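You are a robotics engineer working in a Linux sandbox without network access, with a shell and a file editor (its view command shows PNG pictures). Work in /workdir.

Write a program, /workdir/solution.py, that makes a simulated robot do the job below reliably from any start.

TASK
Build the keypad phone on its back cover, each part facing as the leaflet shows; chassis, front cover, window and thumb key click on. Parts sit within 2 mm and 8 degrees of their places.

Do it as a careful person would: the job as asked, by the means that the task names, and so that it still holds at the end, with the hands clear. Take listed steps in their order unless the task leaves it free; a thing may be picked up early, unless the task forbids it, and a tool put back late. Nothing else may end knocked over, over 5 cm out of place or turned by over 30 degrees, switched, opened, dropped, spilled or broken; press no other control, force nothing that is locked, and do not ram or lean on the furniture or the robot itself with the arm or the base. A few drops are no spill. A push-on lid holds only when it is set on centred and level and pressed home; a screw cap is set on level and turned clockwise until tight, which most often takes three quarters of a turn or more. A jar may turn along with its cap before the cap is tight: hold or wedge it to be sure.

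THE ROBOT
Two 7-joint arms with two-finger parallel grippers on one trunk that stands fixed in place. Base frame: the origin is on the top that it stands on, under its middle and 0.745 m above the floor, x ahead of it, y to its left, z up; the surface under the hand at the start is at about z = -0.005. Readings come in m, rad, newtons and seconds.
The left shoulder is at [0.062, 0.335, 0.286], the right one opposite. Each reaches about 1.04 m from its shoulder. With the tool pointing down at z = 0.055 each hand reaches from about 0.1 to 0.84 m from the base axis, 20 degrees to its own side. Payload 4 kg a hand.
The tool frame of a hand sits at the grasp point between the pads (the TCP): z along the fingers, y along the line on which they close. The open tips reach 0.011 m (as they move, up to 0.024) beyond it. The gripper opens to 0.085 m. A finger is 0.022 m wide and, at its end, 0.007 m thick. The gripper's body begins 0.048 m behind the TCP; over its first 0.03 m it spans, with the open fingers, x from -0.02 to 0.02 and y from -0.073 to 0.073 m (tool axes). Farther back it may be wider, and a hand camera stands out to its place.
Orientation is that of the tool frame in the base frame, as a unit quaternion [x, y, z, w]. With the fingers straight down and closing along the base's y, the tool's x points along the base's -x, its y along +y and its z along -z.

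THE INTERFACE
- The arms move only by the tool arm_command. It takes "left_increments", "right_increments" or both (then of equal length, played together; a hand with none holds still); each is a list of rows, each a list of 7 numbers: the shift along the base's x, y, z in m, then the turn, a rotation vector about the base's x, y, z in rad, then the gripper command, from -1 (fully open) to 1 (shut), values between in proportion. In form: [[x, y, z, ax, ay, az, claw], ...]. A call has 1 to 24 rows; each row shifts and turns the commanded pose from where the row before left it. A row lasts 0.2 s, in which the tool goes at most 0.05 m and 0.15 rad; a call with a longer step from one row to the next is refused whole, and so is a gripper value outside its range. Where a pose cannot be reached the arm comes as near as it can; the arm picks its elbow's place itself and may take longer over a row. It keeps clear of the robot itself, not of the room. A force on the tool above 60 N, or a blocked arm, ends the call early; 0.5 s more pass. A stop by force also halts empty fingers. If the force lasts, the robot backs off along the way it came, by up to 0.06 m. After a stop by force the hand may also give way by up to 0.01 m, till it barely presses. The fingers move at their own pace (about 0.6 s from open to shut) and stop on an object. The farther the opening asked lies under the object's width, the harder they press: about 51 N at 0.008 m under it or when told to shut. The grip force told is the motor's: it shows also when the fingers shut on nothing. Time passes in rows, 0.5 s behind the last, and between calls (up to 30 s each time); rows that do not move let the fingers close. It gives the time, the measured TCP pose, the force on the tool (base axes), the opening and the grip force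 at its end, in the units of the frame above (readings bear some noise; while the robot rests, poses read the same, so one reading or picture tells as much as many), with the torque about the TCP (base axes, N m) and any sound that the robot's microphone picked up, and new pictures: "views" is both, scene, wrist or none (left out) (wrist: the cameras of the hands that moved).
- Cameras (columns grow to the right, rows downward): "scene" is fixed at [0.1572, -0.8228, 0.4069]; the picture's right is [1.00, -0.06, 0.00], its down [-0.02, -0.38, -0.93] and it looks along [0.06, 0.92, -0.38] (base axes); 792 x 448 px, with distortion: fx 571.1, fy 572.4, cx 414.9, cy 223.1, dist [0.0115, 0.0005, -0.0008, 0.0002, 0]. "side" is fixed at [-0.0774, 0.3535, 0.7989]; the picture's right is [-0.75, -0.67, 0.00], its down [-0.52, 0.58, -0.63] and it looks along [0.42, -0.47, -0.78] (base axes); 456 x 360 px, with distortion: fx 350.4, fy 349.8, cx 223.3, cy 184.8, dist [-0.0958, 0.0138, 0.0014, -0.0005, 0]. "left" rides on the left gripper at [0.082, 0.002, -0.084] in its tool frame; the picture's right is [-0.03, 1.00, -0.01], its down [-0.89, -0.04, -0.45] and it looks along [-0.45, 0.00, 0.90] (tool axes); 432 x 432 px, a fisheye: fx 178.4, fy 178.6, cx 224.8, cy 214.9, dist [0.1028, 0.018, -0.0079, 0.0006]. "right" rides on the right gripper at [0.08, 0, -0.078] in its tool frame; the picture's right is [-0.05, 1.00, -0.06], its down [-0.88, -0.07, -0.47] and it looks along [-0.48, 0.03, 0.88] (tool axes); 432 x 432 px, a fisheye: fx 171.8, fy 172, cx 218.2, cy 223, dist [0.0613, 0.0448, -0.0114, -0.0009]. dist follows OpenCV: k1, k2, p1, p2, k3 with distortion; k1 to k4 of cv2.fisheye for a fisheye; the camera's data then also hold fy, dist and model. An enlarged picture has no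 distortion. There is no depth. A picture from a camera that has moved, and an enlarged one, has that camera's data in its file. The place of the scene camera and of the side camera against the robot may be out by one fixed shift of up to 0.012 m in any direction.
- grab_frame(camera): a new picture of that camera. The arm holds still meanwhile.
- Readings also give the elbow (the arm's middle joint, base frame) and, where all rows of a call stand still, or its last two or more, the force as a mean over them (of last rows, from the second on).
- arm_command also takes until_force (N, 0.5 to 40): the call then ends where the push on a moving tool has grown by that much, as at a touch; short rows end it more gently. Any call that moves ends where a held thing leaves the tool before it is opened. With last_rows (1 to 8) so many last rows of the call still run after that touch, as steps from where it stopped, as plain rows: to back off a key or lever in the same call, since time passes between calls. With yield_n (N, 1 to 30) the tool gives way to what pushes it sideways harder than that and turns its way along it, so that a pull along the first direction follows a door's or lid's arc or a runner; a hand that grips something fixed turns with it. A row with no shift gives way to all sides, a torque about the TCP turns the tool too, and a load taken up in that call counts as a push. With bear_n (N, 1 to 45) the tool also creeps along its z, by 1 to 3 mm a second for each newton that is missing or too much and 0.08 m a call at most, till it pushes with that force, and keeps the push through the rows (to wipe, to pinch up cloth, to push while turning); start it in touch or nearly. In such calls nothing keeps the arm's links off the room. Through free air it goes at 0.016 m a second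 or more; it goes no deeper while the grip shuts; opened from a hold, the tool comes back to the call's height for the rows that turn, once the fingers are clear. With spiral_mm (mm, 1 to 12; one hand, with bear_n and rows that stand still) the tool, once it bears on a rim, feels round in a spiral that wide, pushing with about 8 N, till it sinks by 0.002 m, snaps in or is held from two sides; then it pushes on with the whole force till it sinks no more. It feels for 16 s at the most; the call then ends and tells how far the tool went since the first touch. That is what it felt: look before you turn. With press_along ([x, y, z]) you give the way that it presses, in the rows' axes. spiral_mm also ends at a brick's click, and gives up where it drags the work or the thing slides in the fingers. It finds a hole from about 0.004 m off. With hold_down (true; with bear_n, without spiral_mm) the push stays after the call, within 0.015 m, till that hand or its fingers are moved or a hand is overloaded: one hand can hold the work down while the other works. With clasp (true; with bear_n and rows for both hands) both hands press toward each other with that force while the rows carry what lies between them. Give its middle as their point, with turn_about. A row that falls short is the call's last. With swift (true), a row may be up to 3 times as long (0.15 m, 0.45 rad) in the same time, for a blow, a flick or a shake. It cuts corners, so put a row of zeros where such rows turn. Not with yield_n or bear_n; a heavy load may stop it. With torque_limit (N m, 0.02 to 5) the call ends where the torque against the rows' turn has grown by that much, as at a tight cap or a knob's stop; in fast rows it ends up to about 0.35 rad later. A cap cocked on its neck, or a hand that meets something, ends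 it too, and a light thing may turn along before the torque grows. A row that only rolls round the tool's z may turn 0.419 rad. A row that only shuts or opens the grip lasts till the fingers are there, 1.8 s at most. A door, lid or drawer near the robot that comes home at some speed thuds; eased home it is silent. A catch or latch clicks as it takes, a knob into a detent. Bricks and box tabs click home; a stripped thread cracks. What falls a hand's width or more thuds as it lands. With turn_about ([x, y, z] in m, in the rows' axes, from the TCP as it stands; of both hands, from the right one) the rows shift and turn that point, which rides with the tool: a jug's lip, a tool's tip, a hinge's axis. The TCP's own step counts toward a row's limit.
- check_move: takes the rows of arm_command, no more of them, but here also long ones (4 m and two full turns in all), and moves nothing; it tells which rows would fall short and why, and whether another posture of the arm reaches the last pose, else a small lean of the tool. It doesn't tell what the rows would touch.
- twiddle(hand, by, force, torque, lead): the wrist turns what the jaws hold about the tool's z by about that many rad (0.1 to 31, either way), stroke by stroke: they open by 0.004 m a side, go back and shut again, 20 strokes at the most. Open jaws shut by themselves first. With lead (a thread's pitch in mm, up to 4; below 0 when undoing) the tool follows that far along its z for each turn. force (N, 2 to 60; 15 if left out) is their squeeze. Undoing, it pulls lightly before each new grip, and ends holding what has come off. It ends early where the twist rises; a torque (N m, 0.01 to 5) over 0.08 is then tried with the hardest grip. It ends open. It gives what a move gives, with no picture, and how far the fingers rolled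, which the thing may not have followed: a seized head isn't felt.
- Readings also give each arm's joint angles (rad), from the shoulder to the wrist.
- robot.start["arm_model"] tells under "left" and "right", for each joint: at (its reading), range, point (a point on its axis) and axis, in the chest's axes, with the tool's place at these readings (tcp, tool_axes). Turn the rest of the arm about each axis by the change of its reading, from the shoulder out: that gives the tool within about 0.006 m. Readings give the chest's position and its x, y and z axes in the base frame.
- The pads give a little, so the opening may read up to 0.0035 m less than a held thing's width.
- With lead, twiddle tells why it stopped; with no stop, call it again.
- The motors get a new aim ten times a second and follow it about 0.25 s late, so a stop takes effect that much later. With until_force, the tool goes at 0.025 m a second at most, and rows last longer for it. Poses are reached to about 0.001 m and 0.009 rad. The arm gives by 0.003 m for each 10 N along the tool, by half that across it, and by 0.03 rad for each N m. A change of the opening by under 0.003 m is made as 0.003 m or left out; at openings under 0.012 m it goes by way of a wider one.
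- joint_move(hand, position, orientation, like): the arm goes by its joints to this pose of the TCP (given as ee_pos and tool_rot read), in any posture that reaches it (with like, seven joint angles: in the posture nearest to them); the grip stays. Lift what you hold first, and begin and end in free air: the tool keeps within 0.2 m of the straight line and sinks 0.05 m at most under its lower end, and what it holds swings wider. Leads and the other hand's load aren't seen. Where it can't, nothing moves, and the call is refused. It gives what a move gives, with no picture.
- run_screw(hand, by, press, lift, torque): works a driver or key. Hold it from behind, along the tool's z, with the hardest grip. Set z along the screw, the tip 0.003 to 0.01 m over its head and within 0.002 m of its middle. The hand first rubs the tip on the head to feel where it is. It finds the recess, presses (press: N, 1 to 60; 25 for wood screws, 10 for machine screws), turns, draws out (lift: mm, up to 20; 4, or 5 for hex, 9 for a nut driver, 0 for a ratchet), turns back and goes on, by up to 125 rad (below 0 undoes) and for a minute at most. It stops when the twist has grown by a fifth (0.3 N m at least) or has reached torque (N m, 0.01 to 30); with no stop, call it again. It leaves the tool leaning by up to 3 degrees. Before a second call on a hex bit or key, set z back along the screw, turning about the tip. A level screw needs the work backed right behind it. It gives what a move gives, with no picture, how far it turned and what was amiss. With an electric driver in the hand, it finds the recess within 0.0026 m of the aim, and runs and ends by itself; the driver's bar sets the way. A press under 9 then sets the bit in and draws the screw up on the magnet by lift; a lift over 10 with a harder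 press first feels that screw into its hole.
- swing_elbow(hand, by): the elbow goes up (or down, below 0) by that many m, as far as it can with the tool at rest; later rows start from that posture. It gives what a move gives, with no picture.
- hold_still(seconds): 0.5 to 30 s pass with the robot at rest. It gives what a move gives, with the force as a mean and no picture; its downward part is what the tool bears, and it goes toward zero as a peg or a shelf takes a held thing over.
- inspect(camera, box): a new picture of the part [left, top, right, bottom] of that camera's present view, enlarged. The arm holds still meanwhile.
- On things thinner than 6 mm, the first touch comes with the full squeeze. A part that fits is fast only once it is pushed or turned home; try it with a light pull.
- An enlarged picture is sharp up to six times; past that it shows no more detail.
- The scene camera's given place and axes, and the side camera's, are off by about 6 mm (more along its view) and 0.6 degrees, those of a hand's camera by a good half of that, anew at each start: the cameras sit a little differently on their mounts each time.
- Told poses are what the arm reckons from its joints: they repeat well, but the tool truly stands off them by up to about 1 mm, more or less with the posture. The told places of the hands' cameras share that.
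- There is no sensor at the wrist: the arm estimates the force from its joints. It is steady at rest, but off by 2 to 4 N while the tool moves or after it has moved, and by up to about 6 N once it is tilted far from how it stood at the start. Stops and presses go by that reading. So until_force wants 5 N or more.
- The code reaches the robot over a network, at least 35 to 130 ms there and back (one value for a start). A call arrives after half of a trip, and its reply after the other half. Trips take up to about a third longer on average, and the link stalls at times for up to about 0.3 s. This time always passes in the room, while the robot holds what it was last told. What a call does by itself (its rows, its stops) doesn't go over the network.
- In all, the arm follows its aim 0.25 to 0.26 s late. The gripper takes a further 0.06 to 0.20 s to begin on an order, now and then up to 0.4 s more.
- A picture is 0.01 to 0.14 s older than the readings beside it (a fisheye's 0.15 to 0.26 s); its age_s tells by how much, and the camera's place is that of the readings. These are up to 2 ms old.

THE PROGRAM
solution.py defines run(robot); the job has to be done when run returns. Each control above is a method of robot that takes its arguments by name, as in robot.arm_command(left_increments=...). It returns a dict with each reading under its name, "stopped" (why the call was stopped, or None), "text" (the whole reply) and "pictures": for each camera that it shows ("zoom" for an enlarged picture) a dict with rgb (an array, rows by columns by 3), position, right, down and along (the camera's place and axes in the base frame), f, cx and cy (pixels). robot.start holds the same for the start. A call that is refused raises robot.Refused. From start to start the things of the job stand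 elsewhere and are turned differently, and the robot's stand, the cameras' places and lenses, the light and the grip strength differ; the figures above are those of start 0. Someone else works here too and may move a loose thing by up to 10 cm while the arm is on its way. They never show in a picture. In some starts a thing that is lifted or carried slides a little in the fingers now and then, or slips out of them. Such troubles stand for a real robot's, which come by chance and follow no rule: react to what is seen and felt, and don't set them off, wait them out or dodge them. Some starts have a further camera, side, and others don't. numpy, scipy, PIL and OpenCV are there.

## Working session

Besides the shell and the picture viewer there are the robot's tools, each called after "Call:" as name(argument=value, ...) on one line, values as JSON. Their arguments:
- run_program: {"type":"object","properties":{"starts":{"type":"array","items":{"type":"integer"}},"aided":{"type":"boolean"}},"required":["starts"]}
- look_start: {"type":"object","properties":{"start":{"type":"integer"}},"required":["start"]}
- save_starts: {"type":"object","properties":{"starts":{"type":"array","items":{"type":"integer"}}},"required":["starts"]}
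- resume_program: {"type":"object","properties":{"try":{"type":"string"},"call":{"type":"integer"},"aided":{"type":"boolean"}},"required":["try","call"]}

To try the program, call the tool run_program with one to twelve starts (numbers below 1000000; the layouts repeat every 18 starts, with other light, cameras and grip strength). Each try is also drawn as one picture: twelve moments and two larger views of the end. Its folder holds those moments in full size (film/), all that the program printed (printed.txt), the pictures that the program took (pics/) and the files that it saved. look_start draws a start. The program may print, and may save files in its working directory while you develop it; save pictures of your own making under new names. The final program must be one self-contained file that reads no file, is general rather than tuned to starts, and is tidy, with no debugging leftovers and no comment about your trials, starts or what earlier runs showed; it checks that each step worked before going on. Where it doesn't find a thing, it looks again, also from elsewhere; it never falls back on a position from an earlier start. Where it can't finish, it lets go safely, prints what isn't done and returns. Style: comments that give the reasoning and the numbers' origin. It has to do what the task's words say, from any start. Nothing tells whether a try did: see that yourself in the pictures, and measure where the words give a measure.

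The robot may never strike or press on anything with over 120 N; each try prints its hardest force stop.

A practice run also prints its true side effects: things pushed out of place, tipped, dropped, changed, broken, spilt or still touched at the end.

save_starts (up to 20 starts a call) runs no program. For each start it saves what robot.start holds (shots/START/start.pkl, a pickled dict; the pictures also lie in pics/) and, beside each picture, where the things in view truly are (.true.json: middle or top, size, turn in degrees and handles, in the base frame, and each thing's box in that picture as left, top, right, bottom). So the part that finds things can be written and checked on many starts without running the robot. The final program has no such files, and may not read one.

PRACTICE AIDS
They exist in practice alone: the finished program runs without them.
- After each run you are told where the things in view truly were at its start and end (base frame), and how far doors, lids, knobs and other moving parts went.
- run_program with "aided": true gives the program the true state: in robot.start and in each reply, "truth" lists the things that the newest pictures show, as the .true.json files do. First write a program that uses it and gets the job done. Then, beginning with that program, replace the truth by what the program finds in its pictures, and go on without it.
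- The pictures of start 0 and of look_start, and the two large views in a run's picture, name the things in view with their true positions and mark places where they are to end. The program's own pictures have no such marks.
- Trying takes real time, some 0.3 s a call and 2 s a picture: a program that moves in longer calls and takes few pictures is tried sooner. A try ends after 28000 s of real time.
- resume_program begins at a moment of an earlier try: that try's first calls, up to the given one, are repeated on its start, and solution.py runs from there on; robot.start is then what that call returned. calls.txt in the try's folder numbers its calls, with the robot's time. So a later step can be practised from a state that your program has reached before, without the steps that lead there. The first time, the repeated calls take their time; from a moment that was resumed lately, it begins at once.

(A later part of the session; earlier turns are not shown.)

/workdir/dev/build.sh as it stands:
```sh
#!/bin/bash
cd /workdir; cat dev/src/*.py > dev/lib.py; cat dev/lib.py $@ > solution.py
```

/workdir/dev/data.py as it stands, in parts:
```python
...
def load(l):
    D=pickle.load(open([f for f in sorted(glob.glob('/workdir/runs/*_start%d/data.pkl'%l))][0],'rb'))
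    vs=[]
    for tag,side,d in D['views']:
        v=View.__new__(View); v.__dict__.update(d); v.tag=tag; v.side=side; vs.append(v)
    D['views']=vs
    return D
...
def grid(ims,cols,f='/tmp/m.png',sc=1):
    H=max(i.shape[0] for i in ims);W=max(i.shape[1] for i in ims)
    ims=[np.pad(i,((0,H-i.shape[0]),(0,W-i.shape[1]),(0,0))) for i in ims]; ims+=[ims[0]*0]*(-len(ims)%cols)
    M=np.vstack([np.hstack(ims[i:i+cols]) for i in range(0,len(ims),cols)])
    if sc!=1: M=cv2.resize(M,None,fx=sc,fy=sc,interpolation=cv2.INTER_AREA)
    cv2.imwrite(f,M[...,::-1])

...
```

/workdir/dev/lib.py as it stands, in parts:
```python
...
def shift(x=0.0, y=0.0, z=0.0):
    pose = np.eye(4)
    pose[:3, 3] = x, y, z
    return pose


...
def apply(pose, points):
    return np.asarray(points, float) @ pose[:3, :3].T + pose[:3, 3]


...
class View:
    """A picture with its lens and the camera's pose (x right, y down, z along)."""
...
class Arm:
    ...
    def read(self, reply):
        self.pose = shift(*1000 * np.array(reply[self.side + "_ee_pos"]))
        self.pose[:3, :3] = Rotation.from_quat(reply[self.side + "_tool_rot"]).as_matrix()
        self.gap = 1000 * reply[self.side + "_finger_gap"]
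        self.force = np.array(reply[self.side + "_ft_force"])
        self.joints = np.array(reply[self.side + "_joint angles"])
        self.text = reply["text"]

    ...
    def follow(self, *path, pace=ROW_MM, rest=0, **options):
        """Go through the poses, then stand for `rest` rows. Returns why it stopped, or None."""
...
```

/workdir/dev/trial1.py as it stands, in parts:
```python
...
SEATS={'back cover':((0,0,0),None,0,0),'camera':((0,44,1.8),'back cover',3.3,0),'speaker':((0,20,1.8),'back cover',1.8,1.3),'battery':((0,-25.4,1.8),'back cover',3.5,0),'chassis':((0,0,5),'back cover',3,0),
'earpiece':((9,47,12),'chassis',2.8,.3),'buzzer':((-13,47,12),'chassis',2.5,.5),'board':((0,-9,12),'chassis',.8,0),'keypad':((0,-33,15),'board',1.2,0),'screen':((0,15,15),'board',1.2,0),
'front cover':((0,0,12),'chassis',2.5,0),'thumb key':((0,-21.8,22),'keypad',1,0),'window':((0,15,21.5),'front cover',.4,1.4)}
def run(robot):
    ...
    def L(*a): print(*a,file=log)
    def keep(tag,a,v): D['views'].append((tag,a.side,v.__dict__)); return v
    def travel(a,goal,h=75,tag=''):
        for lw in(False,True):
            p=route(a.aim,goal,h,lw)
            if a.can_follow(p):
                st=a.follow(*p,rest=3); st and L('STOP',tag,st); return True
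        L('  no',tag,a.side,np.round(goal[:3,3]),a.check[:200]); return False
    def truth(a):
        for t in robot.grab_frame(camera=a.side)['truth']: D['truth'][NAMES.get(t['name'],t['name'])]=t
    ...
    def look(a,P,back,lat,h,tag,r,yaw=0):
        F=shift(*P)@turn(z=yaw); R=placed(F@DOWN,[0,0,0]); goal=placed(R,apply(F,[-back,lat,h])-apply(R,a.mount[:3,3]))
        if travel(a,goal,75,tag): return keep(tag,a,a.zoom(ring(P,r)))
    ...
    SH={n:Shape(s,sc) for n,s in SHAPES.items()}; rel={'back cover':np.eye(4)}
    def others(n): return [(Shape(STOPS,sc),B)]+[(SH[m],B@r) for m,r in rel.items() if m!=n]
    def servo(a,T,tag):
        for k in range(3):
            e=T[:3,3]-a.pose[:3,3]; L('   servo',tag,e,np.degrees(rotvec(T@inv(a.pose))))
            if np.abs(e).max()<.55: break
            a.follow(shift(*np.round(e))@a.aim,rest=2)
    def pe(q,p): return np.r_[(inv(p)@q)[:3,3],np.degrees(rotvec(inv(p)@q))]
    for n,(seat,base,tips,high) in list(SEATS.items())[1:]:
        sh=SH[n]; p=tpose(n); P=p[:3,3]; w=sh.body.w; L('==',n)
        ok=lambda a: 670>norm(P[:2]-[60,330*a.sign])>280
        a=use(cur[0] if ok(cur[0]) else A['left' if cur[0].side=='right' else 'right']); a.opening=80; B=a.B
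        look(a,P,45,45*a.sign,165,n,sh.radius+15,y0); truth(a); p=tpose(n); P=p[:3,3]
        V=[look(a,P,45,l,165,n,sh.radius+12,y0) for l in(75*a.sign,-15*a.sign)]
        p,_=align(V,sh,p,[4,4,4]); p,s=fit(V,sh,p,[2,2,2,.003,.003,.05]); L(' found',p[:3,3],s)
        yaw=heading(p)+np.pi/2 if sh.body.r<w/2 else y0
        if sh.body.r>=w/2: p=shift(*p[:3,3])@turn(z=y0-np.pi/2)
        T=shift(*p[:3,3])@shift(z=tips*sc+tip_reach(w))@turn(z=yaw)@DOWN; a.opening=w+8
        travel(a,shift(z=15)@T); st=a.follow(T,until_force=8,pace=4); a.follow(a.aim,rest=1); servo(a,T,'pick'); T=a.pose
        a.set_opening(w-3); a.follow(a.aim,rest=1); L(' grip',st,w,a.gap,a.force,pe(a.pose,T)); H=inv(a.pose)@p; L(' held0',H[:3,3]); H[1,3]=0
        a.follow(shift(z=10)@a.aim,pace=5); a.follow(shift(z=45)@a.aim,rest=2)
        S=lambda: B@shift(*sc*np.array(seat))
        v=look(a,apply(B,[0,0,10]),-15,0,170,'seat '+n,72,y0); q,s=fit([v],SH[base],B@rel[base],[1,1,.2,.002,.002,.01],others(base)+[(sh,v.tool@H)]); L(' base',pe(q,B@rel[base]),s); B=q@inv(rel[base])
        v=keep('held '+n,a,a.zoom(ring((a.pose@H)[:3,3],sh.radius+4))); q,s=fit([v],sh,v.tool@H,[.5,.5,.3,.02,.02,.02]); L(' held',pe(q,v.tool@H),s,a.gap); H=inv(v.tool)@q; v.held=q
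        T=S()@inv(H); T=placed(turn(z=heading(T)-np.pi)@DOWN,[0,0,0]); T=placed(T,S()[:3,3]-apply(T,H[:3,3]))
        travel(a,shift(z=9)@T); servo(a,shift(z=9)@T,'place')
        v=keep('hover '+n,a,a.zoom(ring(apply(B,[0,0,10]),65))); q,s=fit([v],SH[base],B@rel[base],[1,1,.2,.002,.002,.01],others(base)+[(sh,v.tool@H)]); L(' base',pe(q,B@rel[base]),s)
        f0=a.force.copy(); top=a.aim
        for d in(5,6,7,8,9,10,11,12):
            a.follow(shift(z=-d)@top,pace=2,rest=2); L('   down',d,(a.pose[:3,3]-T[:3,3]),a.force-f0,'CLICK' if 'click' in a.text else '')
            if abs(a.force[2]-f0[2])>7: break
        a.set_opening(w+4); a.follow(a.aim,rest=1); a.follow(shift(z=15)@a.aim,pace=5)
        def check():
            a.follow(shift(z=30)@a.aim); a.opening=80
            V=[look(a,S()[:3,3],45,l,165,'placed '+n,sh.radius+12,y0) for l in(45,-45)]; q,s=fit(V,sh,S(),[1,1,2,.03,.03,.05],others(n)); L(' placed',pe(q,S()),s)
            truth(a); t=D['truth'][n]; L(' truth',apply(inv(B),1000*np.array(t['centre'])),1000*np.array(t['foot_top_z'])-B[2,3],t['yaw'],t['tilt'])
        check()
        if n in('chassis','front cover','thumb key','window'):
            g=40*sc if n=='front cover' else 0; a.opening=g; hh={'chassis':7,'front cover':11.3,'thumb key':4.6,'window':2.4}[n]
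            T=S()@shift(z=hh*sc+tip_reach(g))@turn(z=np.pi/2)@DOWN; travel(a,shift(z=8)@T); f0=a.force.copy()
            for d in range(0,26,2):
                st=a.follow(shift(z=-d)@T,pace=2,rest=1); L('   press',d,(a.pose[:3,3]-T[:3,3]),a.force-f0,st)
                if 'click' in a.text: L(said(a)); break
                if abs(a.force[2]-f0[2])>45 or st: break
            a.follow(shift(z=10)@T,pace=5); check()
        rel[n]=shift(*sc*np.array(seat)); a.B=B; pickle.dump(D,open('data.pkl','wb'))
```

View /workdir/runs/012_start4/film.png

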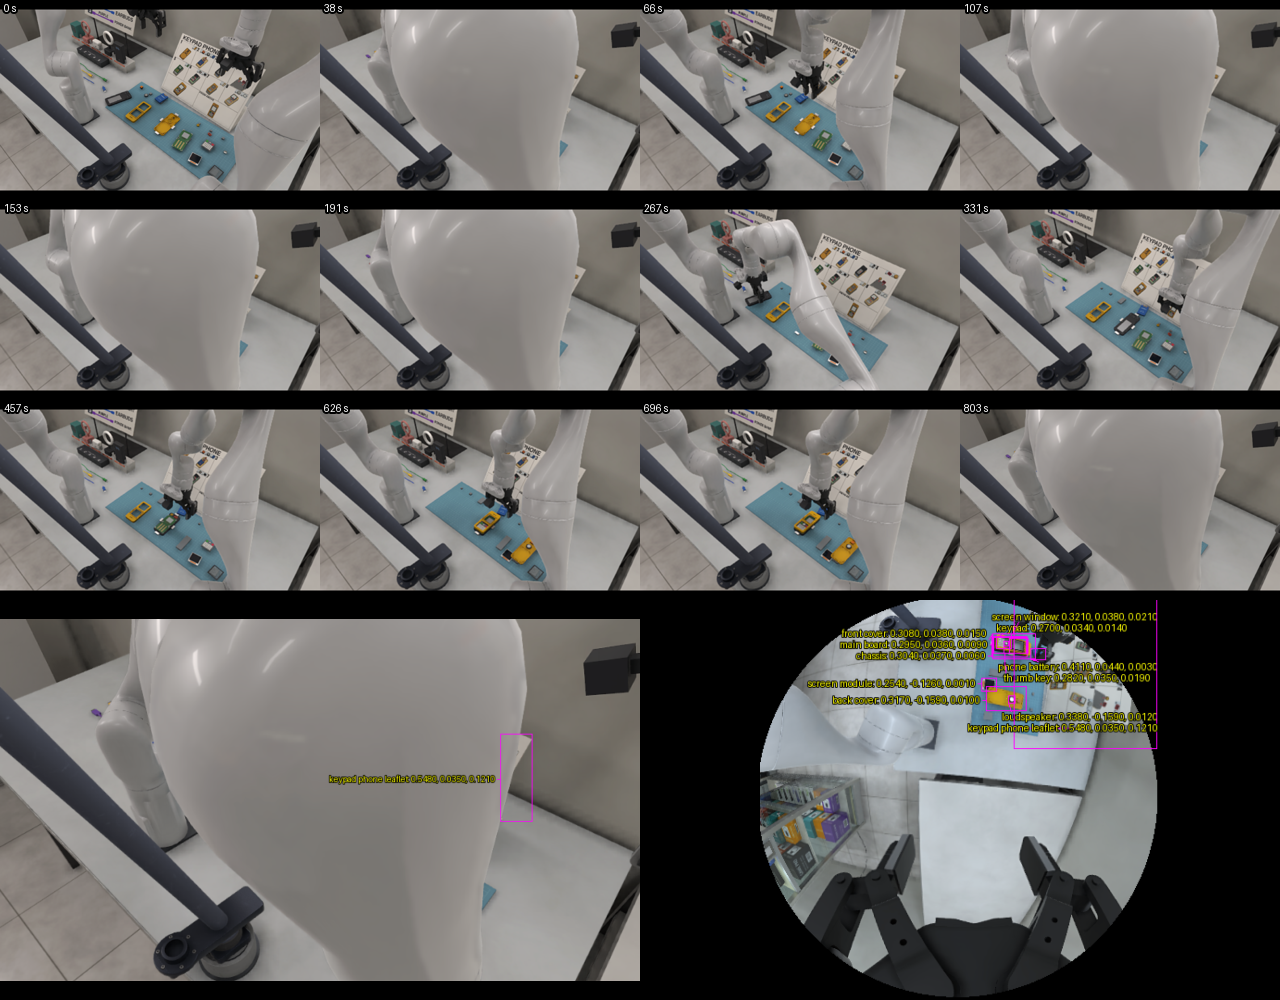

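```bash
cd /workdir; tail -n +76 runs/012_start4/log.txt | grep -v "servo\|down [56] " | cut -c1-330
```

```text
 grip None 54.29109693663783 54.300000000000004 [ 0.1  0.  -0.3] [ 0.1  -0.02 -0.1  -0.   -0.   -0.  ]
 held0 [ 0.8  -0.34 22.93]
 base [ 0.95  0.55 -0.01  0.   -0.    0.11] 0.07377580071405748
 held [ 0.01  0.02  0.07 -0.23  0.07  0.11] 0.7698194397984484 54.300000000000004
 base [ 0.01  1.05  0.   -0.    0.   -0.05] 0.5832067534361626
   down 7 [ 0.21 -0.07  1.93] [0.9 0.6 0. ] 
   down 8 [0.01 0.03 1.13] [0.4 0.6 1. ] 
   down 9 [-0.19  0.33  0.73] [-0.1  1.1  2. ] 
   down 10 [-0.19  0.33  0.73] [-1.3  1.6  3.7] 
   down 11 [-0.09  0.43  0.23] [-1.9  1.3  5.8] 
   down 12 [-0.29  0.63 -0.87] [-1.9  1.5  5.7] 
 placed [-0.88 -0.69 -5.25 -0.15 -0.23 -0.2 ] 0.7404124095132767
 truth [-1.51  0.24  7.62] [ 0.62 14.62] -84.0 0
   press 0 [ 0.12 -0.26  0.16] [ 0.6  0.2 -0.1] None
   press 2 [ 0.12 -0.26 -1.84] [ 0.7 -0.2  0.1] None
   press 4 [ 0.12 -0.36 -3.84] [ 0.6 -0.6 -0.2] None
   press 6 [ 0.22 -0.16 -5.54] [0.3 0.1 1.1] None
   press 8 [ 0.12 -0.26 -5.64] [-0.2 -0.8  4.7] None
   press 10 [ 0.12 -0.26 -5.74] [-1.  -2.3  9.2] None
   press 12 [ 0.12 -0.26 -5.84] [-1.6 -3.  13.4] None
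   press 14 [ 0.22 -0.06 -5.84] [-2.2 -3.8 17.9] None
   press 16 [ 0.32  0.04 -5.94] [-2.8 -5.  22.2] None
   press 18 [ 0.42  0.24 -5.94] [-3.5 -6.  26.2] None
   press 20 [ 0.42  0.24 -6.04] [-3.4 -6.3 30.2] None
   press 22 [ 0.42  0.24 -6.04] [-4.1 -7.3 34.6] None
   press 24 [ 0.42  0.24 -6.04] [-4.8 -8.4 38.7] None
 placed [-1.27 -0.33 -5.25 -0.11 -0.25 -0.15] 0.7092505715858393
 truth [-1.51  0.24  7.62] [ 0.62 14.62] -84.0 0
== earpiece
 found [ 393.2  -121.31   -1.42] 0.8738192201826123
 grip None 14.616833790633262 14.4 [-0.8  0.1 -0.6] [-0.1   0.02 -0.1   0.    0.   -0.  ]
 held0 [-0.15 -0.2  27.52]
 base [-1.93 -0.18  0.05  0.    0.01 -0.06] 0.29079953836501526
 held [-0.   -0.11 -0.08 -0.   -0.07  0.08] 0.72481056432328 14.4
 base [ 0.46 -1.64 -0.07  0.    0.   -0.  ] 0.263261220428764
   down 7 [ 0.73 -0.15  1.18] [ 0.8 -0.6  0.2] 
   down 8 [0.83 0.05 0.18] [ 0.3 -0.1  0.2] 
   down 9 [ 0.53 -0.15 -0.82] [ 1.1  0.2 -0.2] 
   down 10 [ 0.73 -0.15 -1.72] [ 1.   0.4 -0.2] 
   down 11 [ 0.83 -0.05 -2.92] [ 0.8  0.1 -0.4] 
   down 12 [ 0.63 -0.15 -4.12] [0.7 0.3 0.2] 
 placed [-0.4  -1.36 -2.21 -0.81  0.76 -0.85] 0.5848803925755509
 truth [ 9.42 48.76 10.51] [ 7.57 14.57] -85.0 0
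== buzzer
 found [394.83 -58.43  -2.11] 0.5383410104702314
 grip None 12.424308722038273 12.3 [-0.7 -0.1 -1.1] [ 0.  0. -0. -0. -0.  0.]
 held0 [ 0.01 -0.39 27.01]
 base [0.13 0.16 0.06 0.   0.01 0.05] 0.3102995356245167
 held [ 0.24  0.29  0.05 -0.04 -0.05  0.  ] 0.2838508731335883 12.3
 base [-0.84  1.   -0.12  0.01  0.01 -0.05] 0.3029298808765264
   down 7 [-0.2  -0.05  1.75] [-0.5  0.3  1.2] 
   down 8 [-0.2   0.05  0.75] [-0.4  0.1  1.6] 
   down 9 [-0.2  -0.05 -0.35] [-0.2 -0.4  1.1] 
   down 10 [-0.2  -0.05 -1.25] [ 0.  -1.2  0.9] 
   down 11 [-0.2  -0.15 -2.25] [ 0.2 -0.8  0.9] 
   down 12 [-0.2   0.05 -3.45] [ 0.  -0.8  0.4] 
 placed [ 0.91 -0.7  -3.04  0.17  0.15 -0.  ] 0.3902533303781147
 truth [-12.75  48.88  10.44] [ 7.51 14.51] -105.0 0
== board
 found [286.45 -67.65   5.8 ] 0.7620665757801011
 grip None 45.9386204848474 46.0 [ 0.3  0.8 -1.6] [ 0. -0.  0. -0.  0.  0.]
 held0 [-0.16  0.27 21.8 ]
 base [-0.1  -0.2   0.03  0.    0.   -0.02] 0.3476243964973104
 held [ 0.02 -0.15  0.12 -0.12 -0.43  0.09] 0.8338117467836087 46.0
 base [-0.16 -1.32 -0.01  0.    0.   -0.09] 0.42417739115142766
   down 7 [-0.14 -0.19  2.19] [-0.8 -0.2  1. ] 
   down 8 [-0.14 -0.39  0.99] [-1.1 -0.1  0.7] 
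   down 9 [-0.04 -0.29 -0.01] [-0.8 -0.3  0.8] 
   down 10 [-0.04 -0.29 -1.01] [-0.9  0.2  0.6] 
   down 11 [-0.04 -0.29 -2.31] [-1.2  0.   0.7] 
   down 12 [ 0.16 -0.19 -2.61] [-1.1  0.1  1.3] 
 placed [ 0.22 -0.03 -4.23 -0.07  2.98  0.22] 0.7912859361110642
 truth [ 0.45 -8.59 11.49] [ 7.48 15.48] -84.0 3
== keypad
 found [ 341.5  -152.5     6.16] 0.8218259750071653
 grip None 41.76238225895218 41.6 [-0.4  0.6 -1.7] [ 0.01 -0.1  -0.   -0.01  0.11  0.  ]
 held0 [ 0.01 -0.04 23.24]
 base [ 0.43  1.23 -0.34  0.07  0.    0.25] 0.4127014615413794
 held [ 0.05 -0.05 -0.16  0.78  0.12  0.1 ] 0.7725392860777837 41.6
 base [ 0.69 -2.81 -0.08  0.02  0.01 -0.41] 0.4428465600341502
   down 7 [0.25 0.07 1.43] [-0.1 -0.1  0.7] 
   down 8 [0.25 0.07 0.53] [-0.2  0.4  0.6] 
   down 9 [ 0.35  0.17 -0.57] [-0.1  0.7  0.4] 
   down 10 [ 0.15  0.27 -1.77] [-0.1  0.7 -0.6] 
   down 11 [ 0.25  0.07 -2.67] [-0.1  1.1 -0.9] 
   down 12 [ 0.35  0.17 -3.57] [-0.6  1.3  0.2] 
 placed [ 0.06 -0.86 -4.67 -0.32 -0.04 -0.27] 0.7919904678762526
 truth [ -0.68 -34.88  15.89] [10.8 20.8] -84.0 0
== screen
 found [ 257.45 -156.77    7.  ] 0.8806697172599833
 grip None 39.67426314600457 36.8 [ 0.8 -1.5  3.7] [-0.19 -1.52 -2.    0.24 -0.08  0.  ]
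 held0 [ 0.62  2.24 25.59]
 base [ 0.23  0.94 -0.   -0.   -0.    0.17] 0.38634201051668077
 held [ 0.08  0.21  0.01 -0.39  0.39 -0.75] 0.08786879985642738 36.8
 base [-1.62 -0.63 -0.03  0.    0.   -0.02] 0.3686633339781161
   down 7 [0.63 0.23 2.86] [ 0.3  0.1 -0.2] 
   down 8 [0.43 0.33 1.86] [0.3 0.1 0. ] 
   down 9 [0.33 0.33 0.86] [-0.5 -0.4  0.3] 
   down 10 [ 0.53  0.43 -0.14] [-0.4 -0.3  0.6] 
   down 11 [ 0.43  0.33 -1.34] [-0.3  0.2  1.2] 
   down 12 [ 0.53  0.43 -2.34] [-0.3  0.2  1.2] 
 placed [-1.04 -1.27 -2.03  0.08  0.01  0.2 ] 0.23190176632087772
 truth [156.99 -67.12   1.75] [-0.37  3.63] -85.0 0
== front cover
 found [256.76 175.42  -1.78] 0.7869033823306169
 grip None 54.29109693663783 54.300000000000004 [0.  0.2 0. ] [ 0.11 -0.09  0.   -0.    0.    0.  ]
 held0 [-0.08 -0.04 22.78]
 base [-0.49  1.33  0.03  0.01 -0.   -0.26] 0.5206949153178562
 held [-0.01 -0.22 -0.08  0.07  0.14 -0.02] 0.6183247550524844 54.300000000000004
 base [ 0.01  0.97  0.   -0.    0.   -0.04] 0.920619895979024
   down 7 [0.33 0.29 2.77] [ 0.8  0.2 -0.1] 
   down 8 [0.53 0.19 1.77] [ 1.1  0.1 -0.1] 
   down 9 [0.23 0.29 0.67] [1.3 0.2 0.7] 
   down 10 [0.33 0.29 0.37] [1.4 0.4 2.3] 
   down 11 [0.43 0.49 0.17] [1.6 0.2 3.2] 
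   down 12 [ 0.43  0.69 -0.33] [ 1.5 -0.1  6.1] 
 placed [-0.12 -0.6  -2.26 -2.5  -0.13 -0.2 ] 0.703791649034426
 truth [-0.3   0.02 16.77] [ 7.77 24.77] -84.0 3
   press 0 [-0.74  0.02  0.71] [1.2 0.4 0. ] None
   press 2 [-1.04 -0.18 -1.69] [ 0.7  0.7 -0.4] None
   press 4 [-0.44  0.72 -2.59] [0.1 0.5 2.1] None
   press 6 [-0.44  0.62 -2.79] [0.4 0.6 6.2] None
   press 8 [-0.44  0.62 -2.89] [0.1 0.1 8.3] None
   press 10 [-0.44  0.92 -3.09] [-0.4 -0.6 11.9] None
   press 12 [-0.14  0.92 -3.39] [-0.8 -1.5 16.1] None
   press 14 [-0.04  1.12 -3.49] [-1.3 -2.  20.4] None
   press 16 [ 0.06  1.32 -3.69] [-2.2 -3.3 25.1] None
   press 18 [ 0.16  0.92 -3.39] [-2.5 -5.4 30.2] None
   press 20 [ 0.26  1.02 -3.49] [-3.  -5.8 34. ] None
   press 22 [ 0.36  1.02 -3.49] [-3.6 -6.8 37.8] None
   press 24 [ 0.26  1.22 -3.49] [-4.  -7.7 42. ] None
 placed [ 0.09 -0.23 -2.42 -2.5  -0.16 -0.17] 0.7120440429578809
 truth [-0.19  1.01 16.76] [ 7.77 24.77] -84.0 3
== thumb key
 found [ 369.88 -214.     -1.45] 0.6756698766541727
 grip None 12.946338500275175 12.7 [ 0.6 -0.6 -1.4] [ 0.  0.  0.  0.  0. -0.]
 held0 [ 0.27 -0.43 25.25]
 base [ 0.77 -0.67 -0.35  0.08  0.    0.14] 0.485124376312711
 held [ 0.04  0.03  0.01  0.   -0.01 -0.  ] 0.4017008202933403 12.7
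 base [ 0.24  1.7  -0.08 -0.02 -0.    0.02] 0.3816963766237557
   down 7 [ 0.2  -0.02  1.85] [-0.1 -0.8  0.4] 
   down 8 [ 0.2  -0.12  1.15] [-0.6 -0.9  0.6] 
   down 9 [-0.2  -0.02 -0.15] [-1.  -0.2  0.5] 
   down 10 [-0.2  -0.12 -1.25] [-0.6  0.   0.6] 
   down 11 [ 0.    0.08 -1.95] [-0.3 -0.6  0.8] 
   down 12 [-0.1   0.08 -2.95] [-0.7  0.6  1.4] 
 placed [ 0.  0.  0.  0. -0. -0.] 0.0
 truth [ -0.53 -23.47  22.16] [20.07 25.07] 41.0 0
   press 0 [-0.15  0.28 -0.04] [0.9 0.9 0.7] None
   press 2 [-0.45  0.08 -2.24] [1.2 0.2 0.6] None
   press 4 [-0.35 -0.02 -4.24] [ 1.1 -0.5  0.5] None
   press 6 [-0.25  0.28 -4.74] [ 0.7 -0.7  3.5] None
   press 8 [-0.25  0.48 -5.44] [ 0.3 -0.8  4.6] None
   press 10 [-0.45  0.58 -5.54] [ 0.7 -1.3  9. ] None
   press 12 [-0.35  0.58 -5.64] [-1.5 -2.7 13.6] None
   press 14 [-0.35  0.68 -5.64] [-2.3 -3.7 18.3] None
   press 16 [-0.45  0.58 -5.74] [-2.1 -3.8 22.2] None
   press 18 [-0.35  0.68 -5.84] [-3.5 -5.2 26.2] None
   press 20 [-0.45  0.68 -5.84] [-3.5 -5.6 30.7] None
   press 22 [-0.45  0.98 -5.94] [-4.8 -7.6 35.7] None
   press 24 [-0.65  0.98 -5.94] [-4.3 -8.1 39.7] None
 placed [-0.15 -1.32 -4.   -0.34  0.21  0.  ] 0.46842317465962435
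 truth [ -0.53 -23.48  21.16] [18.07 23.07] 41.0 0
== window
 found [ 271.13 -241.1     6.68] 0.7899445572589909
 grip None 41.34475843636266 41.6 [ 0.6 -1.   3.6] [ 0.   0.  -0.1  0.   0.   0. ]
 held0 [-0.23 -0.3  22.72]
 base [-0.93  0.68 -0.08 -0.01  0.   -0.81] 0.3996372292519046
 held [ 0.02 -0.    0.09 -0.17  0.12  0.05] 0.5901152712827311 41.6
 base [-0.28  1.35 -0.03  0.02 -0.    0.07] 0.3287123452782056
   down 7 [-0.14  0.18  2.  ] [0.2 0.8 1. ] 
   down 8 [-0.24  0.08  0.9 ] [0.7 0.3 1. ] 
   down 9 [-0.14  0.18 -0.  ] [ 0.7 -0.6  0.3] 
   down 10 [ 0.06 -0.02 -0.3 ] [ 1.1 -0.8  2.7] 
   down 11 [ 0.06 -0.12 -0.4 ] [ 0.8 -0.1  5.4] 
   down 12 [ 0.16 -0.22 -0.5 ] [0.5 0.3 8. ] 
 placed [ 0.1  -0.09 -1.72 -2.9  -0.08  0.1 ] 0.6766808270938662
 truth [-0.44 16.14 21.68] [19.71 24.71] -85.0 3
   press 0 [ 0.47  0.19 -0.7 ] [1.4 0.4 0.1] None
   press 2 [ 0.47  0.09 -1.4 ] [1.8 0.  3.2] None
   press 4 [ 0.17  0.19 -1.8 ] [1.1 0.7 7.1] None
   press 6 [ 0.37 -0.11 -1.9 ] [ 0.3  1.5 11.5] None
   press 8 [ 0.47 -0.31 -2.1 ] [ 0.3  1.7 16. ] None
   press 10 [ 0.57 -0.61 -2.2 ] [ 0.1  2.3 18.4] None
   press 12 [ 0.77 -0.71 -2.3 ] [-0.6  3.4 22.9] None
   press 14 [ 0.87 -0.91 -2.4 ] [-1.2  4.3 27.6] None
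   press 16 [ 1.07 -1.21 -2.5 ] [-0.7  4.4 32. ] None
   press 18 [ 1.17 -1.21 -2.7 ] [-2.   4.4 36.7] None
   press 20 [ 1.47 -1.41 -2.8 ] [-2.6  5.  41. ] None
   press 22 [ 1.67 -1.51 -2.6 ] [-1.3  6.6 45.6] None
 placed [ 1.62 -0.24 -1.89 -2.67  0.17  0.44] 0.7267580448382853
 truth [ 1.55 15.96 21.68] [19.71 24.71] -85.0 3
```

```bash
cd /workdir/dev; cat >> data.py <<'EOF'
def loadrun(r):
    D=pickle.load(open(glob.glob('/workdir/runs/%s/data.pkl'%r)[0],'rb')); vs=[]
    for tag,side,d in D['views']:
        v=View.__new__(View); v.__dict__.update(d); v.tag=tag; v.side=side; vs.append(v)
    D['views']=vs
    return D
def label(im,t):
    im=np.ascontiguousarray(im).copy(); cv2.putText(im,t,(2,14),0,.5,(0,0,0),3); cv2.putText(im,t,(2,14),0,.5,(255,255,255)); return im
EOF
python3 - <<'EOF'
from data import *
D=loadrun('012_start4'); V=D['views']
ims=[label(v.rgb,v.tag) for v in V if v.tag.startswith('held') and v.tag[5:] not in('battery','screen')]+[label([v for v in V if v.tag==t][0].rgb,t) for t in('hover camera','placed camera','placed speaker','hover board','placed battery')]
grid(ims,5,sc=.88)
s=open('trial1.py').read()
s=s.replace("for n,(seat,base,tips,high) in list(SEATS.items())[1:]:\n","todo=list(SEATS.items())[1:]; fails=0\n    while todo and fails<4:\n        n,(seat,base,tips,high)=todo[0]\n")
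s=s.replace("a.follow(shift(z=10)@a.aim,pace=5); a.follow(shift(z=45)@a.aim,rest=2)","a.follow(shift(z=10)@a.aim,pace=5,rest=1)")
a=s.index("        v=look(a,apply(B,[0,0,10])"); b=s.index("        v=keep('held '")
s=s[:a]+s[b:]
s=s.replace("travel(a,shift(z=9)@T); servo(a,shift(z=9)@T,'place')","travel(a,shift(z=9)@T,50)\n        if a.gap<w-1.5: L('LOST'); fails+=1; a.follow(shift(z=60)@a.aim); truth(a); continue\n        servo(a,shift(z=9)@T,'place')")
s=s.replace("for d in(5,6,7,8,9,10,11,12)","for d in(6,8,10,12,14)").replace("rel[n]=shift(*sc","todo.pop(0); rel[n]=shift(*sc").replace("range(0,26,2)","range(0,26,3)")
open('trial1.py','w').write(s)
EOF
./build.sh dev/trial1.py
```

```text
(no output)
```

View /tmp/m.png

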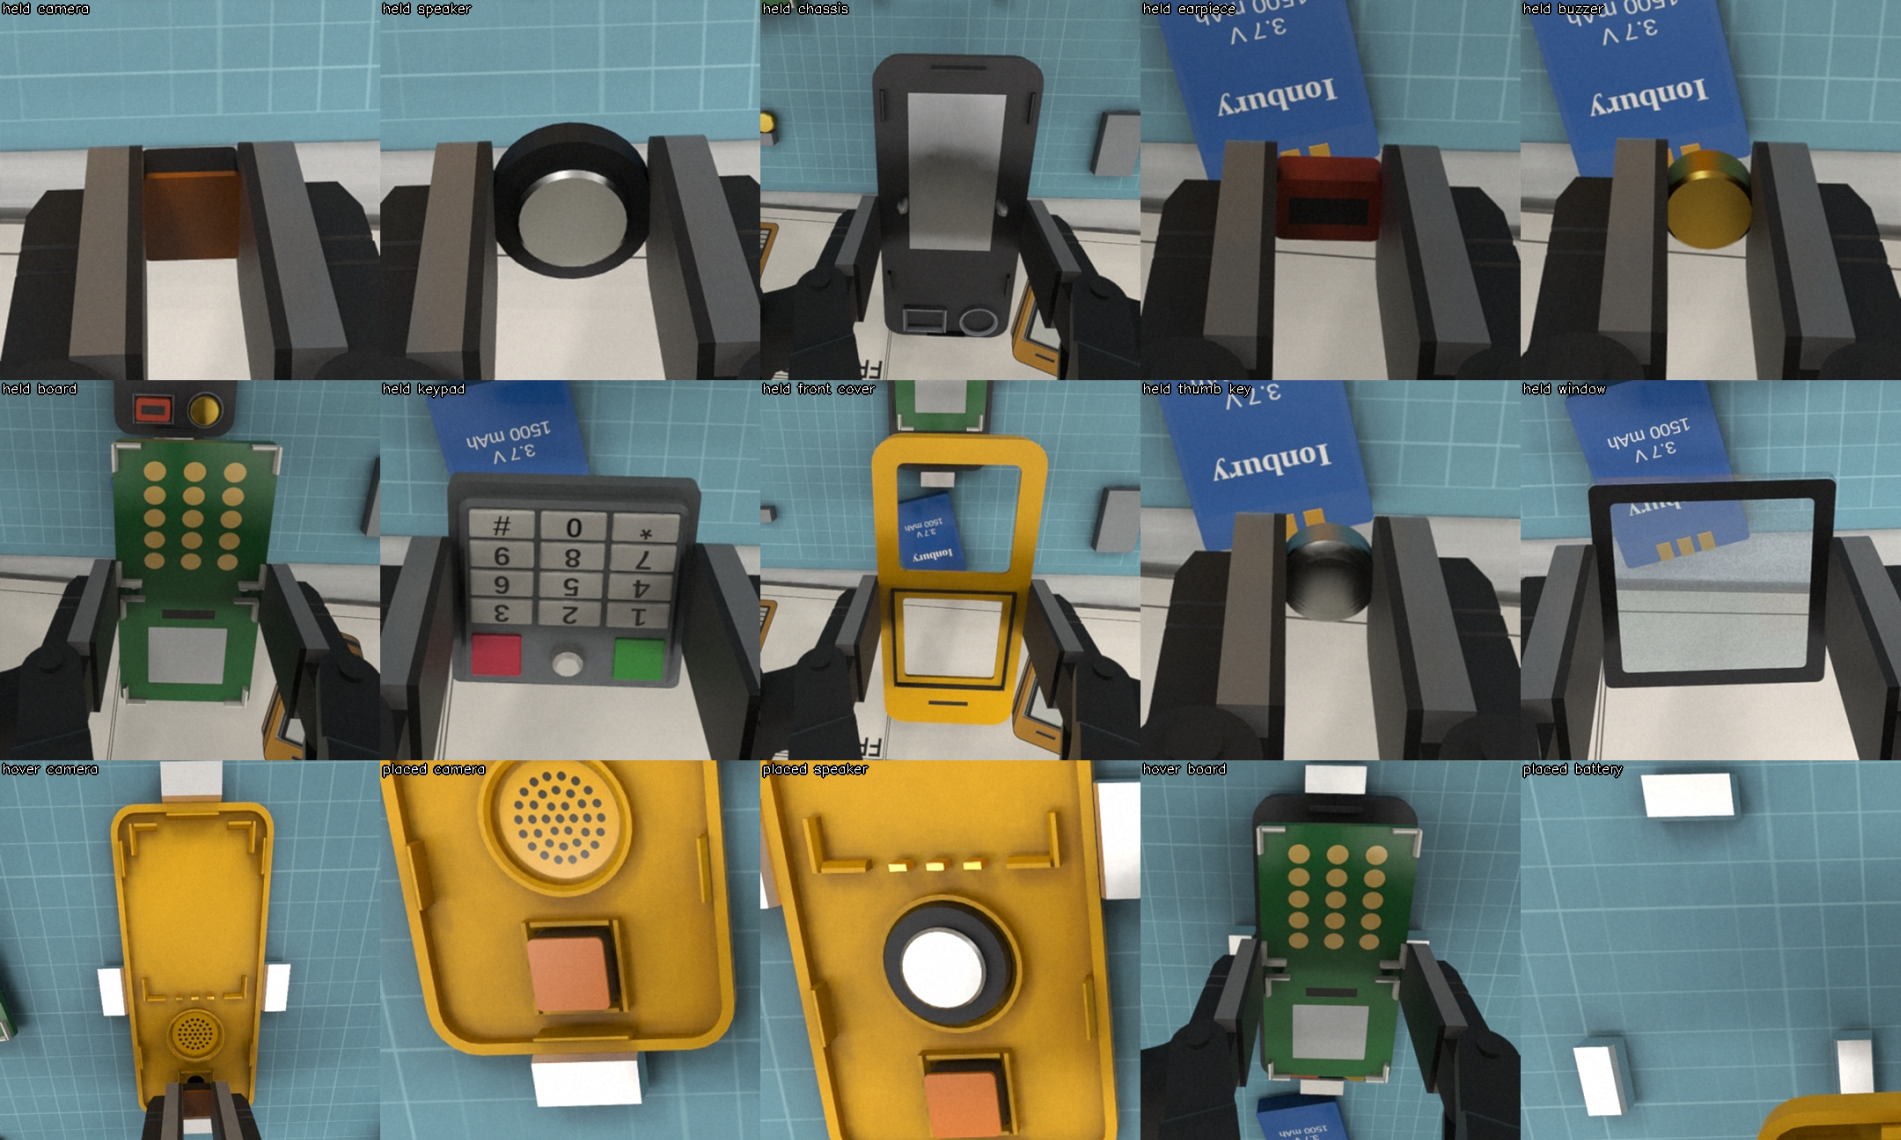

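Call:
run_program(starts=[4], aided=true)

```text
start 4: the program ran to its end; ended at 710 s after 635 calls; force stops 0; side effects: none; picture: runs/013_start4/film.png
truly, at the start (base frame, m): phone battery middle [0.389, 0.164, 0.01], turned -92.0 degrees; loudspeaker middle [0.353, 0.236, 0.003], turned -72.0 degrees; camera module middle [0.37, 0.291, 0.01], turned -84.0 degrees; buzzer motor middle [0.395, -0.058, 0.002], turned -105.0 degrees; earpiece middle [0.393, -0.121, 0.002], turned -100.0 degrees; main board middle [0.287, -0.067, 0.009], turned -76.0 degrees; screen module middle [0.258, -0.157, 0.009], turned -74.0 degrees; keypad middle [0.342, -0.153, 0.011], turned -84.0 degrees; chassis middle [0.24, 0.312, 0.006], turned -104.0 degrees; front cover middle [0.257, 0.176, 0.005], turned 97.0 degrees; screen window middle [0.272, -0.241, 0.008], turned -89.0 degrees; thumb key middle [0.37, -0.214, 0.002], turned 46.0 degrees; keypad phone leaflet middle [0.548, 0.035, 0.121], turned -87.0 degrees; back cover middle [0.304, 0.038, 0.003], turned -84.0 degrees; blue small plug middle [0.229, 0.423, -0.001], turned 162.0 degrees; green round plug middle [0.271, 0.479, 0.0], turned -174.0 degrees
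truly, at the end (base frame, m): phone battery middle [0.278, 0.035, 0.005], turned -85.0 degrees; loudspeaker middle [0.324, 0.039, 0.005], turned -67.0 degrees; camera module middle [0.349, 0.041, 0.005], turned -85.0 degrees; buzzer motor middle [0.351, 0.055, 0.015], turned -106.0 degrees; earpiece middle [0.353, 0.032, 0.015], turned -85.0 degrees; main board middle [0.294, 0.037, 0.014], turned -85.0 degrees; screen module middle [0.319, 0.039, 0.017], turned -85.0 degrees; keypad middle [0.269, 0.034, 0.02], turned -85.0 degrees; chassis middle [0.304, 0.037, 0.011], turned -85.0 degrees; front cover middle [0.304, 0.038, 0.017], turned -85.0 degrees; screen window middle [0.319, 0.039, 0.023], turned -85.0 degrees; thumb key middle [0.281, 0.036, 0.024], turned 45.0 degrees; back cover middle [0.304, 0.037, 0.003], turned -85.0 degrees; keypad phone leaflet middle [0.548, 0.035, 0.121], turned -87.0 degrees; blue small plug middle [0.229, 0.423, -0.001], turned 162.0 degrees
```

```bash
cd /workdir; tail -n +9 runs/013_start4/log.txt | grep -v "servo\|down [6] \|found\|held0\|grip None" | sed 's/  */ /g; s/ None$//' | cut -c1-900 | awk '/^==/{p=($2!="camera"&&$2!="speaker")} p'
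```

```text
== battery
 held [ 0.2 -0.07 0.01 -0.03 -0.25 -0.31] 0.4620937793589548 37.6
 base [-0.1 -0.53 -0.01 0. -0. -0.02] 0.6812885660212822
 down 8 [-0.4 0.54 0.49] [1.3 0.3 1.7] 
 down 10 [-0.3 0.64 0.09] [-0.1 0.3 4.4] 
 down 12 [-0.3 0.44 -0.01] [-0.5 0.9 9.4] 
 placed [-0.7 -0.32 0.14 0.07 -0.12 0.27] 0.7968437989962907
 truth [ -1.47 -26.17 5.79] [1.75 9.75] -84.0 0
== chassis
 held [ 0.04 -0.09 0.04 -0. 0.06 0.04] 0.7490004938563642 54.300000000000004
 base [-0.22 -0.48 -0.01 0. -0. -0.06] 0.6433546086696116
 down 8 [ 0.79 -0.08 1.46] [ 0.1 -0.9 0.4] 
 down 10 [0.69 0.12 1.26] [-0.6 -1.5 4.2] 
 down 12 [0.69 0.42 1.16] [-1.4 -2.4 8.5] 
 placed [-0.44 0.51 1.23 -0.13 -0.21 -0.29] 0.7495846377175983
 truth [-0.65 0.83 14.83] [ 6.83 21.83] -84.0 0
 press 0 [ 0.09 -0.27 0.97] [-2.4 0.1 1.5]
 press 3 [ 0.19 -0.27 0.67] [-3. -1.1 6.4]
 press 6 [ 0.29 -0.27 0.57] [-3.9 -2.8 13.3]
 press 9 [ 0.19 -0.37 0.27] [-5.2 -4.1 18.7]
 press 12 [-0.11 -0.57 -0.93] [-6.9 -5.8 24.4]
 press 15 [-0.11 -0.57 -1.03] [-8. -7.7 30.9]
 press 18 [-0.11 -0.57 -1.13] [-8.8 -9. 37.3]
 press 21 [-0.11 -0.57 -1.13] [ -9.9 -10.3 41.7]
 press 24 [-0.01 -0.47 -1.23] [-10. -11.8 46.9]
 placed [-0.26 0.43 -0.08 -0.09 -0.16 -0.16] 0.7928734347721074
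 truth [-0.65 0.83 12.83] [ 5.83 19.83] -84.0 0
== earpiece
 grip stopped in row 4 (right hand): the force on the tool changed by as much as was asked; the commanded pose now lies on the row's line, as far along as the tool got 14.624017948051305 14.4 [-0.3 0.2 -1.2] [ 0.08 -0.11 0.1 0.01 0.11 -0. ]
 held [-0.05 0.27 0.06 -0.03 -0.09 0.12] 0.8077783004989352 14.4
 base [-0.34 0.34 0. 0. -0. -0.17] 0.8898851703146452
 down 8 [-0.12 -0.24 1.2 ] [0.5 0.1 0.6] 
 down 10 [-0.12 -0.14 -0.5 ] [0.3 0.1 0.8] 
 down 12 [-0.12 -0.04 -0.6 ] [-0.6 -1.1 4.7] 
 down 14 [-0.12 -0.04 -0.6 ] [-0.9 -2.1 8.9] 
 placed [ 0.49 -0.69 0.31 -1.14 -0.72 -0.44] 0.8050222010251014
 truth [ 9.31 49.07 16.77] [13.83 19.83] -85.0 0
== buzzer
 held [ 0.2 0.13 0.02 0.04 -0.01 0. ] 0.3576586712015361 12.3
 base [-0.2 0.02 -0.01 -0. 0. -0.32] 0.8896063851518171
 down 8 [-0.02 -0.2 1.24] [0. 0.1 0.8] 
 down 10 [ 0.08 -0. -0.46] [0. 0.3 1.9] 
 down 12 [ 0.08 0.1 -0.56] [-0.3 -0.2 5.2] 
 down 14 [ 0.28 0.4 -0.76] [-0.9 -1.2 9.1] 
 placed [ 0.05 0.21 -1.41 -0.28 -0.18 -0. ] 0.6840212865351298
 truth [-13.77 49.42 16.77] [13.83 19.83] -106.0 0
== board
 held [-0.01 0.16 0.11 -0.33 -0.3 0.16] 0.8377360142500476 46.0
 base [-0.14 0.19 0.03 -0.01 0. -0.62] 0.7285946626888575
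 down 8 [ 0.4 -0.31 0.44] [-0.2 -0.7 1.2] 
 down 10 [ 0.5 -0.01 0.14] [-0.5 -0.5 3. ] 
 down 12 [ 0.5 -0.01 -0.06] [-1.2 -1.6 7.6] 
 placed [ 0.5 0.41 0.11 0.04 0.06 -0.59] 0.8067468759158176
 truth [ 0.42 -8.33 15.84] [12.83 18.83] -85.0 0
== keypad
 held [-0.04 0.13 0.08 0.77 0.3 -0.09] 0.7517452769135675 41.6
 base [ 0.06 0.38 0.02 -0.01 0.01 -0.21] 0.5971301239791842
 down 8 [0.14 0.07 0.74] [ 0.9 -0.3 0. ] 
 down 10 [0.34 0.37 0.24] [ 0.4 -0.2 2.7] 
 down 12 [0.24 0.37 0.14] [-0.7 -2.1 8. ] 
 placed [-0.1 0.12 0.3 0.03 0.19 -0.09] 0.7934365624582786
 truth [ -0.23 -34.39 21.88] [16.83 25.83] -84.0 0
== screen
 held [-0.1 0.35 0.14 -0.47 0.05 0.25] 0.6263148627212582 39.6
 base [ 0.28 0.25 0.06 -0. 0. -0.49] 0.6301013077432268
 down 8 [ 0.23 -0.16 1.24] [ 0.3 1.1 -1. ] 
 down 10 [ 0.43 -0.46 -0.26] [0.5 0.8 1.6] 
 down 12 [ 0.43 -0.56 -0.36] [-0.6 1.4 6.6] 
 down 14 [ 0.53 -0.56 -0.36] [-1.3 2.3 11.5] 
 placed [ 0.76 0.74 0.56 -0.42 0.06 -0.13] 0.8196197512339878
 truth [ 0.88 16.83 17.73] [15.75 19.75] -84.0 0
== front cover
 held [ 0.04 -0.07 0.03 0.14 0.05 0.02] 0.7192898452247114 54.300000000000004
 base [ 0. 0. 0. 0. -0. 0.] 0.0
 down 8 [0.2 0.21 3.04] [-0.2 -0.7 1.9] 
 down 10 [0.1 0.31 2.04] [-1.2 -1.2 4.6] 
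 down 12 [0.1 0.51 1.94] [-2. -2.2 10. ] 
 placed [-0.21 -0.03 0.14 0.24 0.08 0.12] 0.6738497304683877
 truth [-0.65 0.83 18.83] [12.83 24.83] -84.0 0
 press 0 [-1.2 -1.27 0.46] [-0.7 -1.4 -0.6]
 press 3 [-1. -0.47 -0.64] [-1.1 -1.9 3.5]
 press 6 [-1. -0.37 -0.94] [-1. -2.4 7.8]
 press 9 [-1.1 -0.27 -1.14] [-2.2 -3.3 11.7]
 press 12 [-1.1 -0.07 -1.34] [-4.2 -4.6 20.4]
 press 15 [-1.1 0.03 -0.94] [-5.3 -7. 28.9]
 press 18 [-1.1 0.13 -1.04] [-6.3 -7.8 33.7]
 press 21 [-0.2 -3.17 -2.84] [ -3.8 -14.1 39.2]
 press 24 [-0.2 -2.97 -2.94] [ -4.6 -15.2 44. ]
 placed [-0.09 0.23 0.2 0.12 0.02 0.08] 0.6705593521135498
 truth [-0.65 0.83 18.83] [13.83 24.83] -84.0 0
== thumb key
 held [-0.06 -0.13 -0.02 0.09 -0. -0. ] 0.3621772058495862 12.7
 base [-0.18 0. 0.05 0.01 -0.01 0.25] 0.8004026956404166
 down 8 [-0.39 0.11 0.98] [ 0.4 -1.2 -0.5] 
 down 10 [-0.09 0.41 0.18] [ 0.5 -1.3 2.4] 
 down 12 [ 0.01 0.61 -0.92] [-0.1 -1.5 4.1] 
 down 14 [-0.09 0.71 -0.72] [-1. -2. 8.9] 
 placed [-1.24 -0.1 -0.18 0.01 -0.21 -0. ] 0.5964849092884245
 truth [ -1.1 -23.24 25.86] [23.83 28.83] 45.0 0
 press 0 [-0.24 0.25 -0.25] [0.9 0.3 0.3]
 press 3 [-0.14 0.45 -0.75] [-0.1 -1.4 4.9]
 press 6 [-0.54 0.65 -0.85] [-1.2 -3.1 12.2]
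 press 9 [-0.54 0.75 -0.95] [-2.2 -5.1 20.5]
 press 12 [-0.54 0.85 -1.05] [-2.8 -6. 23.9]
 press 15 [-0.54 0.85 -1.15] [-3.1 -7.2 29.1]
 press 18 [-0.54 0.85 -1.15] [-4.7 -9.6 37.6]
 press 21 [-0.44 0.85 -1.25] [ -5. -10.4 42.2]
 press 24 [-0.44 0.95 -1.35] [ -6.2 -12.2 50.3]
 placed [-1.27 -0.51 0.32 -0.03 -0.08 -0. ] 0.6567906308190845
 truth [ -1.1 -23.24 25.86] [23.83 28.83] 45.0 0
== window
 held [ 0.14 -0.04 0.01 -0.08 -0.06 -0.15] 0.5452886779204034 41.6
 base [-0.49 -0.06 -0.08 0. -0. -0.35] 0.7017244791362879
 down 8 [-0.05 0.15 1.85] [ 1.4 -0.5 1.8] 
 down 10 [0.25 0.05 1.65] [ 1. -0.2 5.7] 
 down 12 [0.25 0.05 1.55] [ 0.9 0.3 10.2] 
 placed [ 0.26 0.21 1.25 -0.12 0.09 0.07] 0.8676631305441131
 truth [-0.22 15.94 24.73] [23.75 26.75] -84.0 0
 press 0 [-0.32 0.65 1.04] [0.2 1.2 4.2]
 press 3 [-0.02 0.35 0.64] [-0.7 1.5 11. ]
 press 6 [0.28 0.15 0.64] [-1.5 3.9 17.9]
 press 9 [0.38 0.05 0.44] [-2.7 4.5 22.6]
 press 12 [0.28 0.15 0.14] [-3.2 5. 29.2]
 press 15 [-0.22 0.85 -0.56] [-4.9 7.3 34.9]
 press 18 [-0.22 0.85 -0.66] [-6. 8.7 41.8]
 press 21 [-0.22 0.85 -0.66] [-7.1 9.8 48.7]
 placed [ 0.36 0.27 -0.04 -0.02 0.16 -0.31] 0.8199714819750863
 truth [-0.22 15.94 23.73] [22.75 24.75] -85.0 0
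```

```bash
cd /workdir
ls runs/013_start4 | head; grep -n -i "sound\|click\|heard" runs/013_start4/*.txt | head; sed -n 200,235p runs/013_start4/calls.txt | cut -c1-150
```

```text
calls.txt
data.pkl
film
film.png
log.txt
pics
printed.txt
solution.py
200 234.5 s inspect
201 234.6 s grab_frame
202 234.8 s check_move
203 236.6 s arm_command
204 236.7 s inspect
205 236.8 s check_move
206 239.1 s arm_command
207 239.2 s inspect
208 239.4 s check_move
209 241.9 s arm_command
210 243.3 s arm_command
211 244.3 s arm_command
212 245.6 s arm_command
213 246.8 s arm_command
214 248.4 s arm_command
215 249.5 s arm_command
216 250.7 s arm_command
217 250.8 s inspect
218 251.0 s check_move
219 254.2 s arm_command
220 255.5 s arm_command
221 256.7 s arm_command
222 257.9 s arm_command
223 258.1 s inspect
224 259.7 s arm_command
225 261.0 s arm_command
226 262.2 s arm_command
227 263.4 s arm_command
228 265.1 s arm_command
229 266.1 s arm_command
230 267.3 s arm_command
231 268.2 s arm_command
232 268.3 s check_move
233 270.3 s arm_command
234 270.5 s inspect
235 270.6 s check_move
```

```bash
cd /workdir; sed -n 236,242p runs/013_start4/calls.txt; cat > /tmp/p.py <<'EOF'
def run(robot):
    for k in range(9):
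        r=robot.arm_command(right_increments=[[0,0,-.003,0,0,0,1],[0,0,0,0,0,0,1]])
        if k==0: keys=set(r); print(sorted(keys))
        print(r['right_ee_pos'],r['right_ft_force'],set(r)-keys,[l for l in r['text'].split('\n') if not l.startswith(('left','right','chest','time'))])
    r=robot.arm_command(right_increments=[[0,0,.005,0,0,0,1]]*5)
    r=robot.arm_command(right_increments=[[0,0,0,0,0,0,1]]*12,bear_n=44)
    print(r['time_s'],r['right_ee_pos'],r['right_ft_force'],[l for l in r['text'].split('\n') if not l.startswith(('left','right','chest','time'))])
    r=robot.arm_command(right_increments=[[0,0,0,0,0,0,1]]*2)
    print(r['time_s'],r['right_ee_pos'],r['right_ft_force'])
EOF
cp /tmp/p.py solution.py
```

```text
236 272.8 s arm_command
237 273.0 s inspect
238 273.2 s grab_frame
239 273.3 s check_move
240 275.9 s arm_command
241 277.6 s arm_command
242 278.8 s arm_command
```

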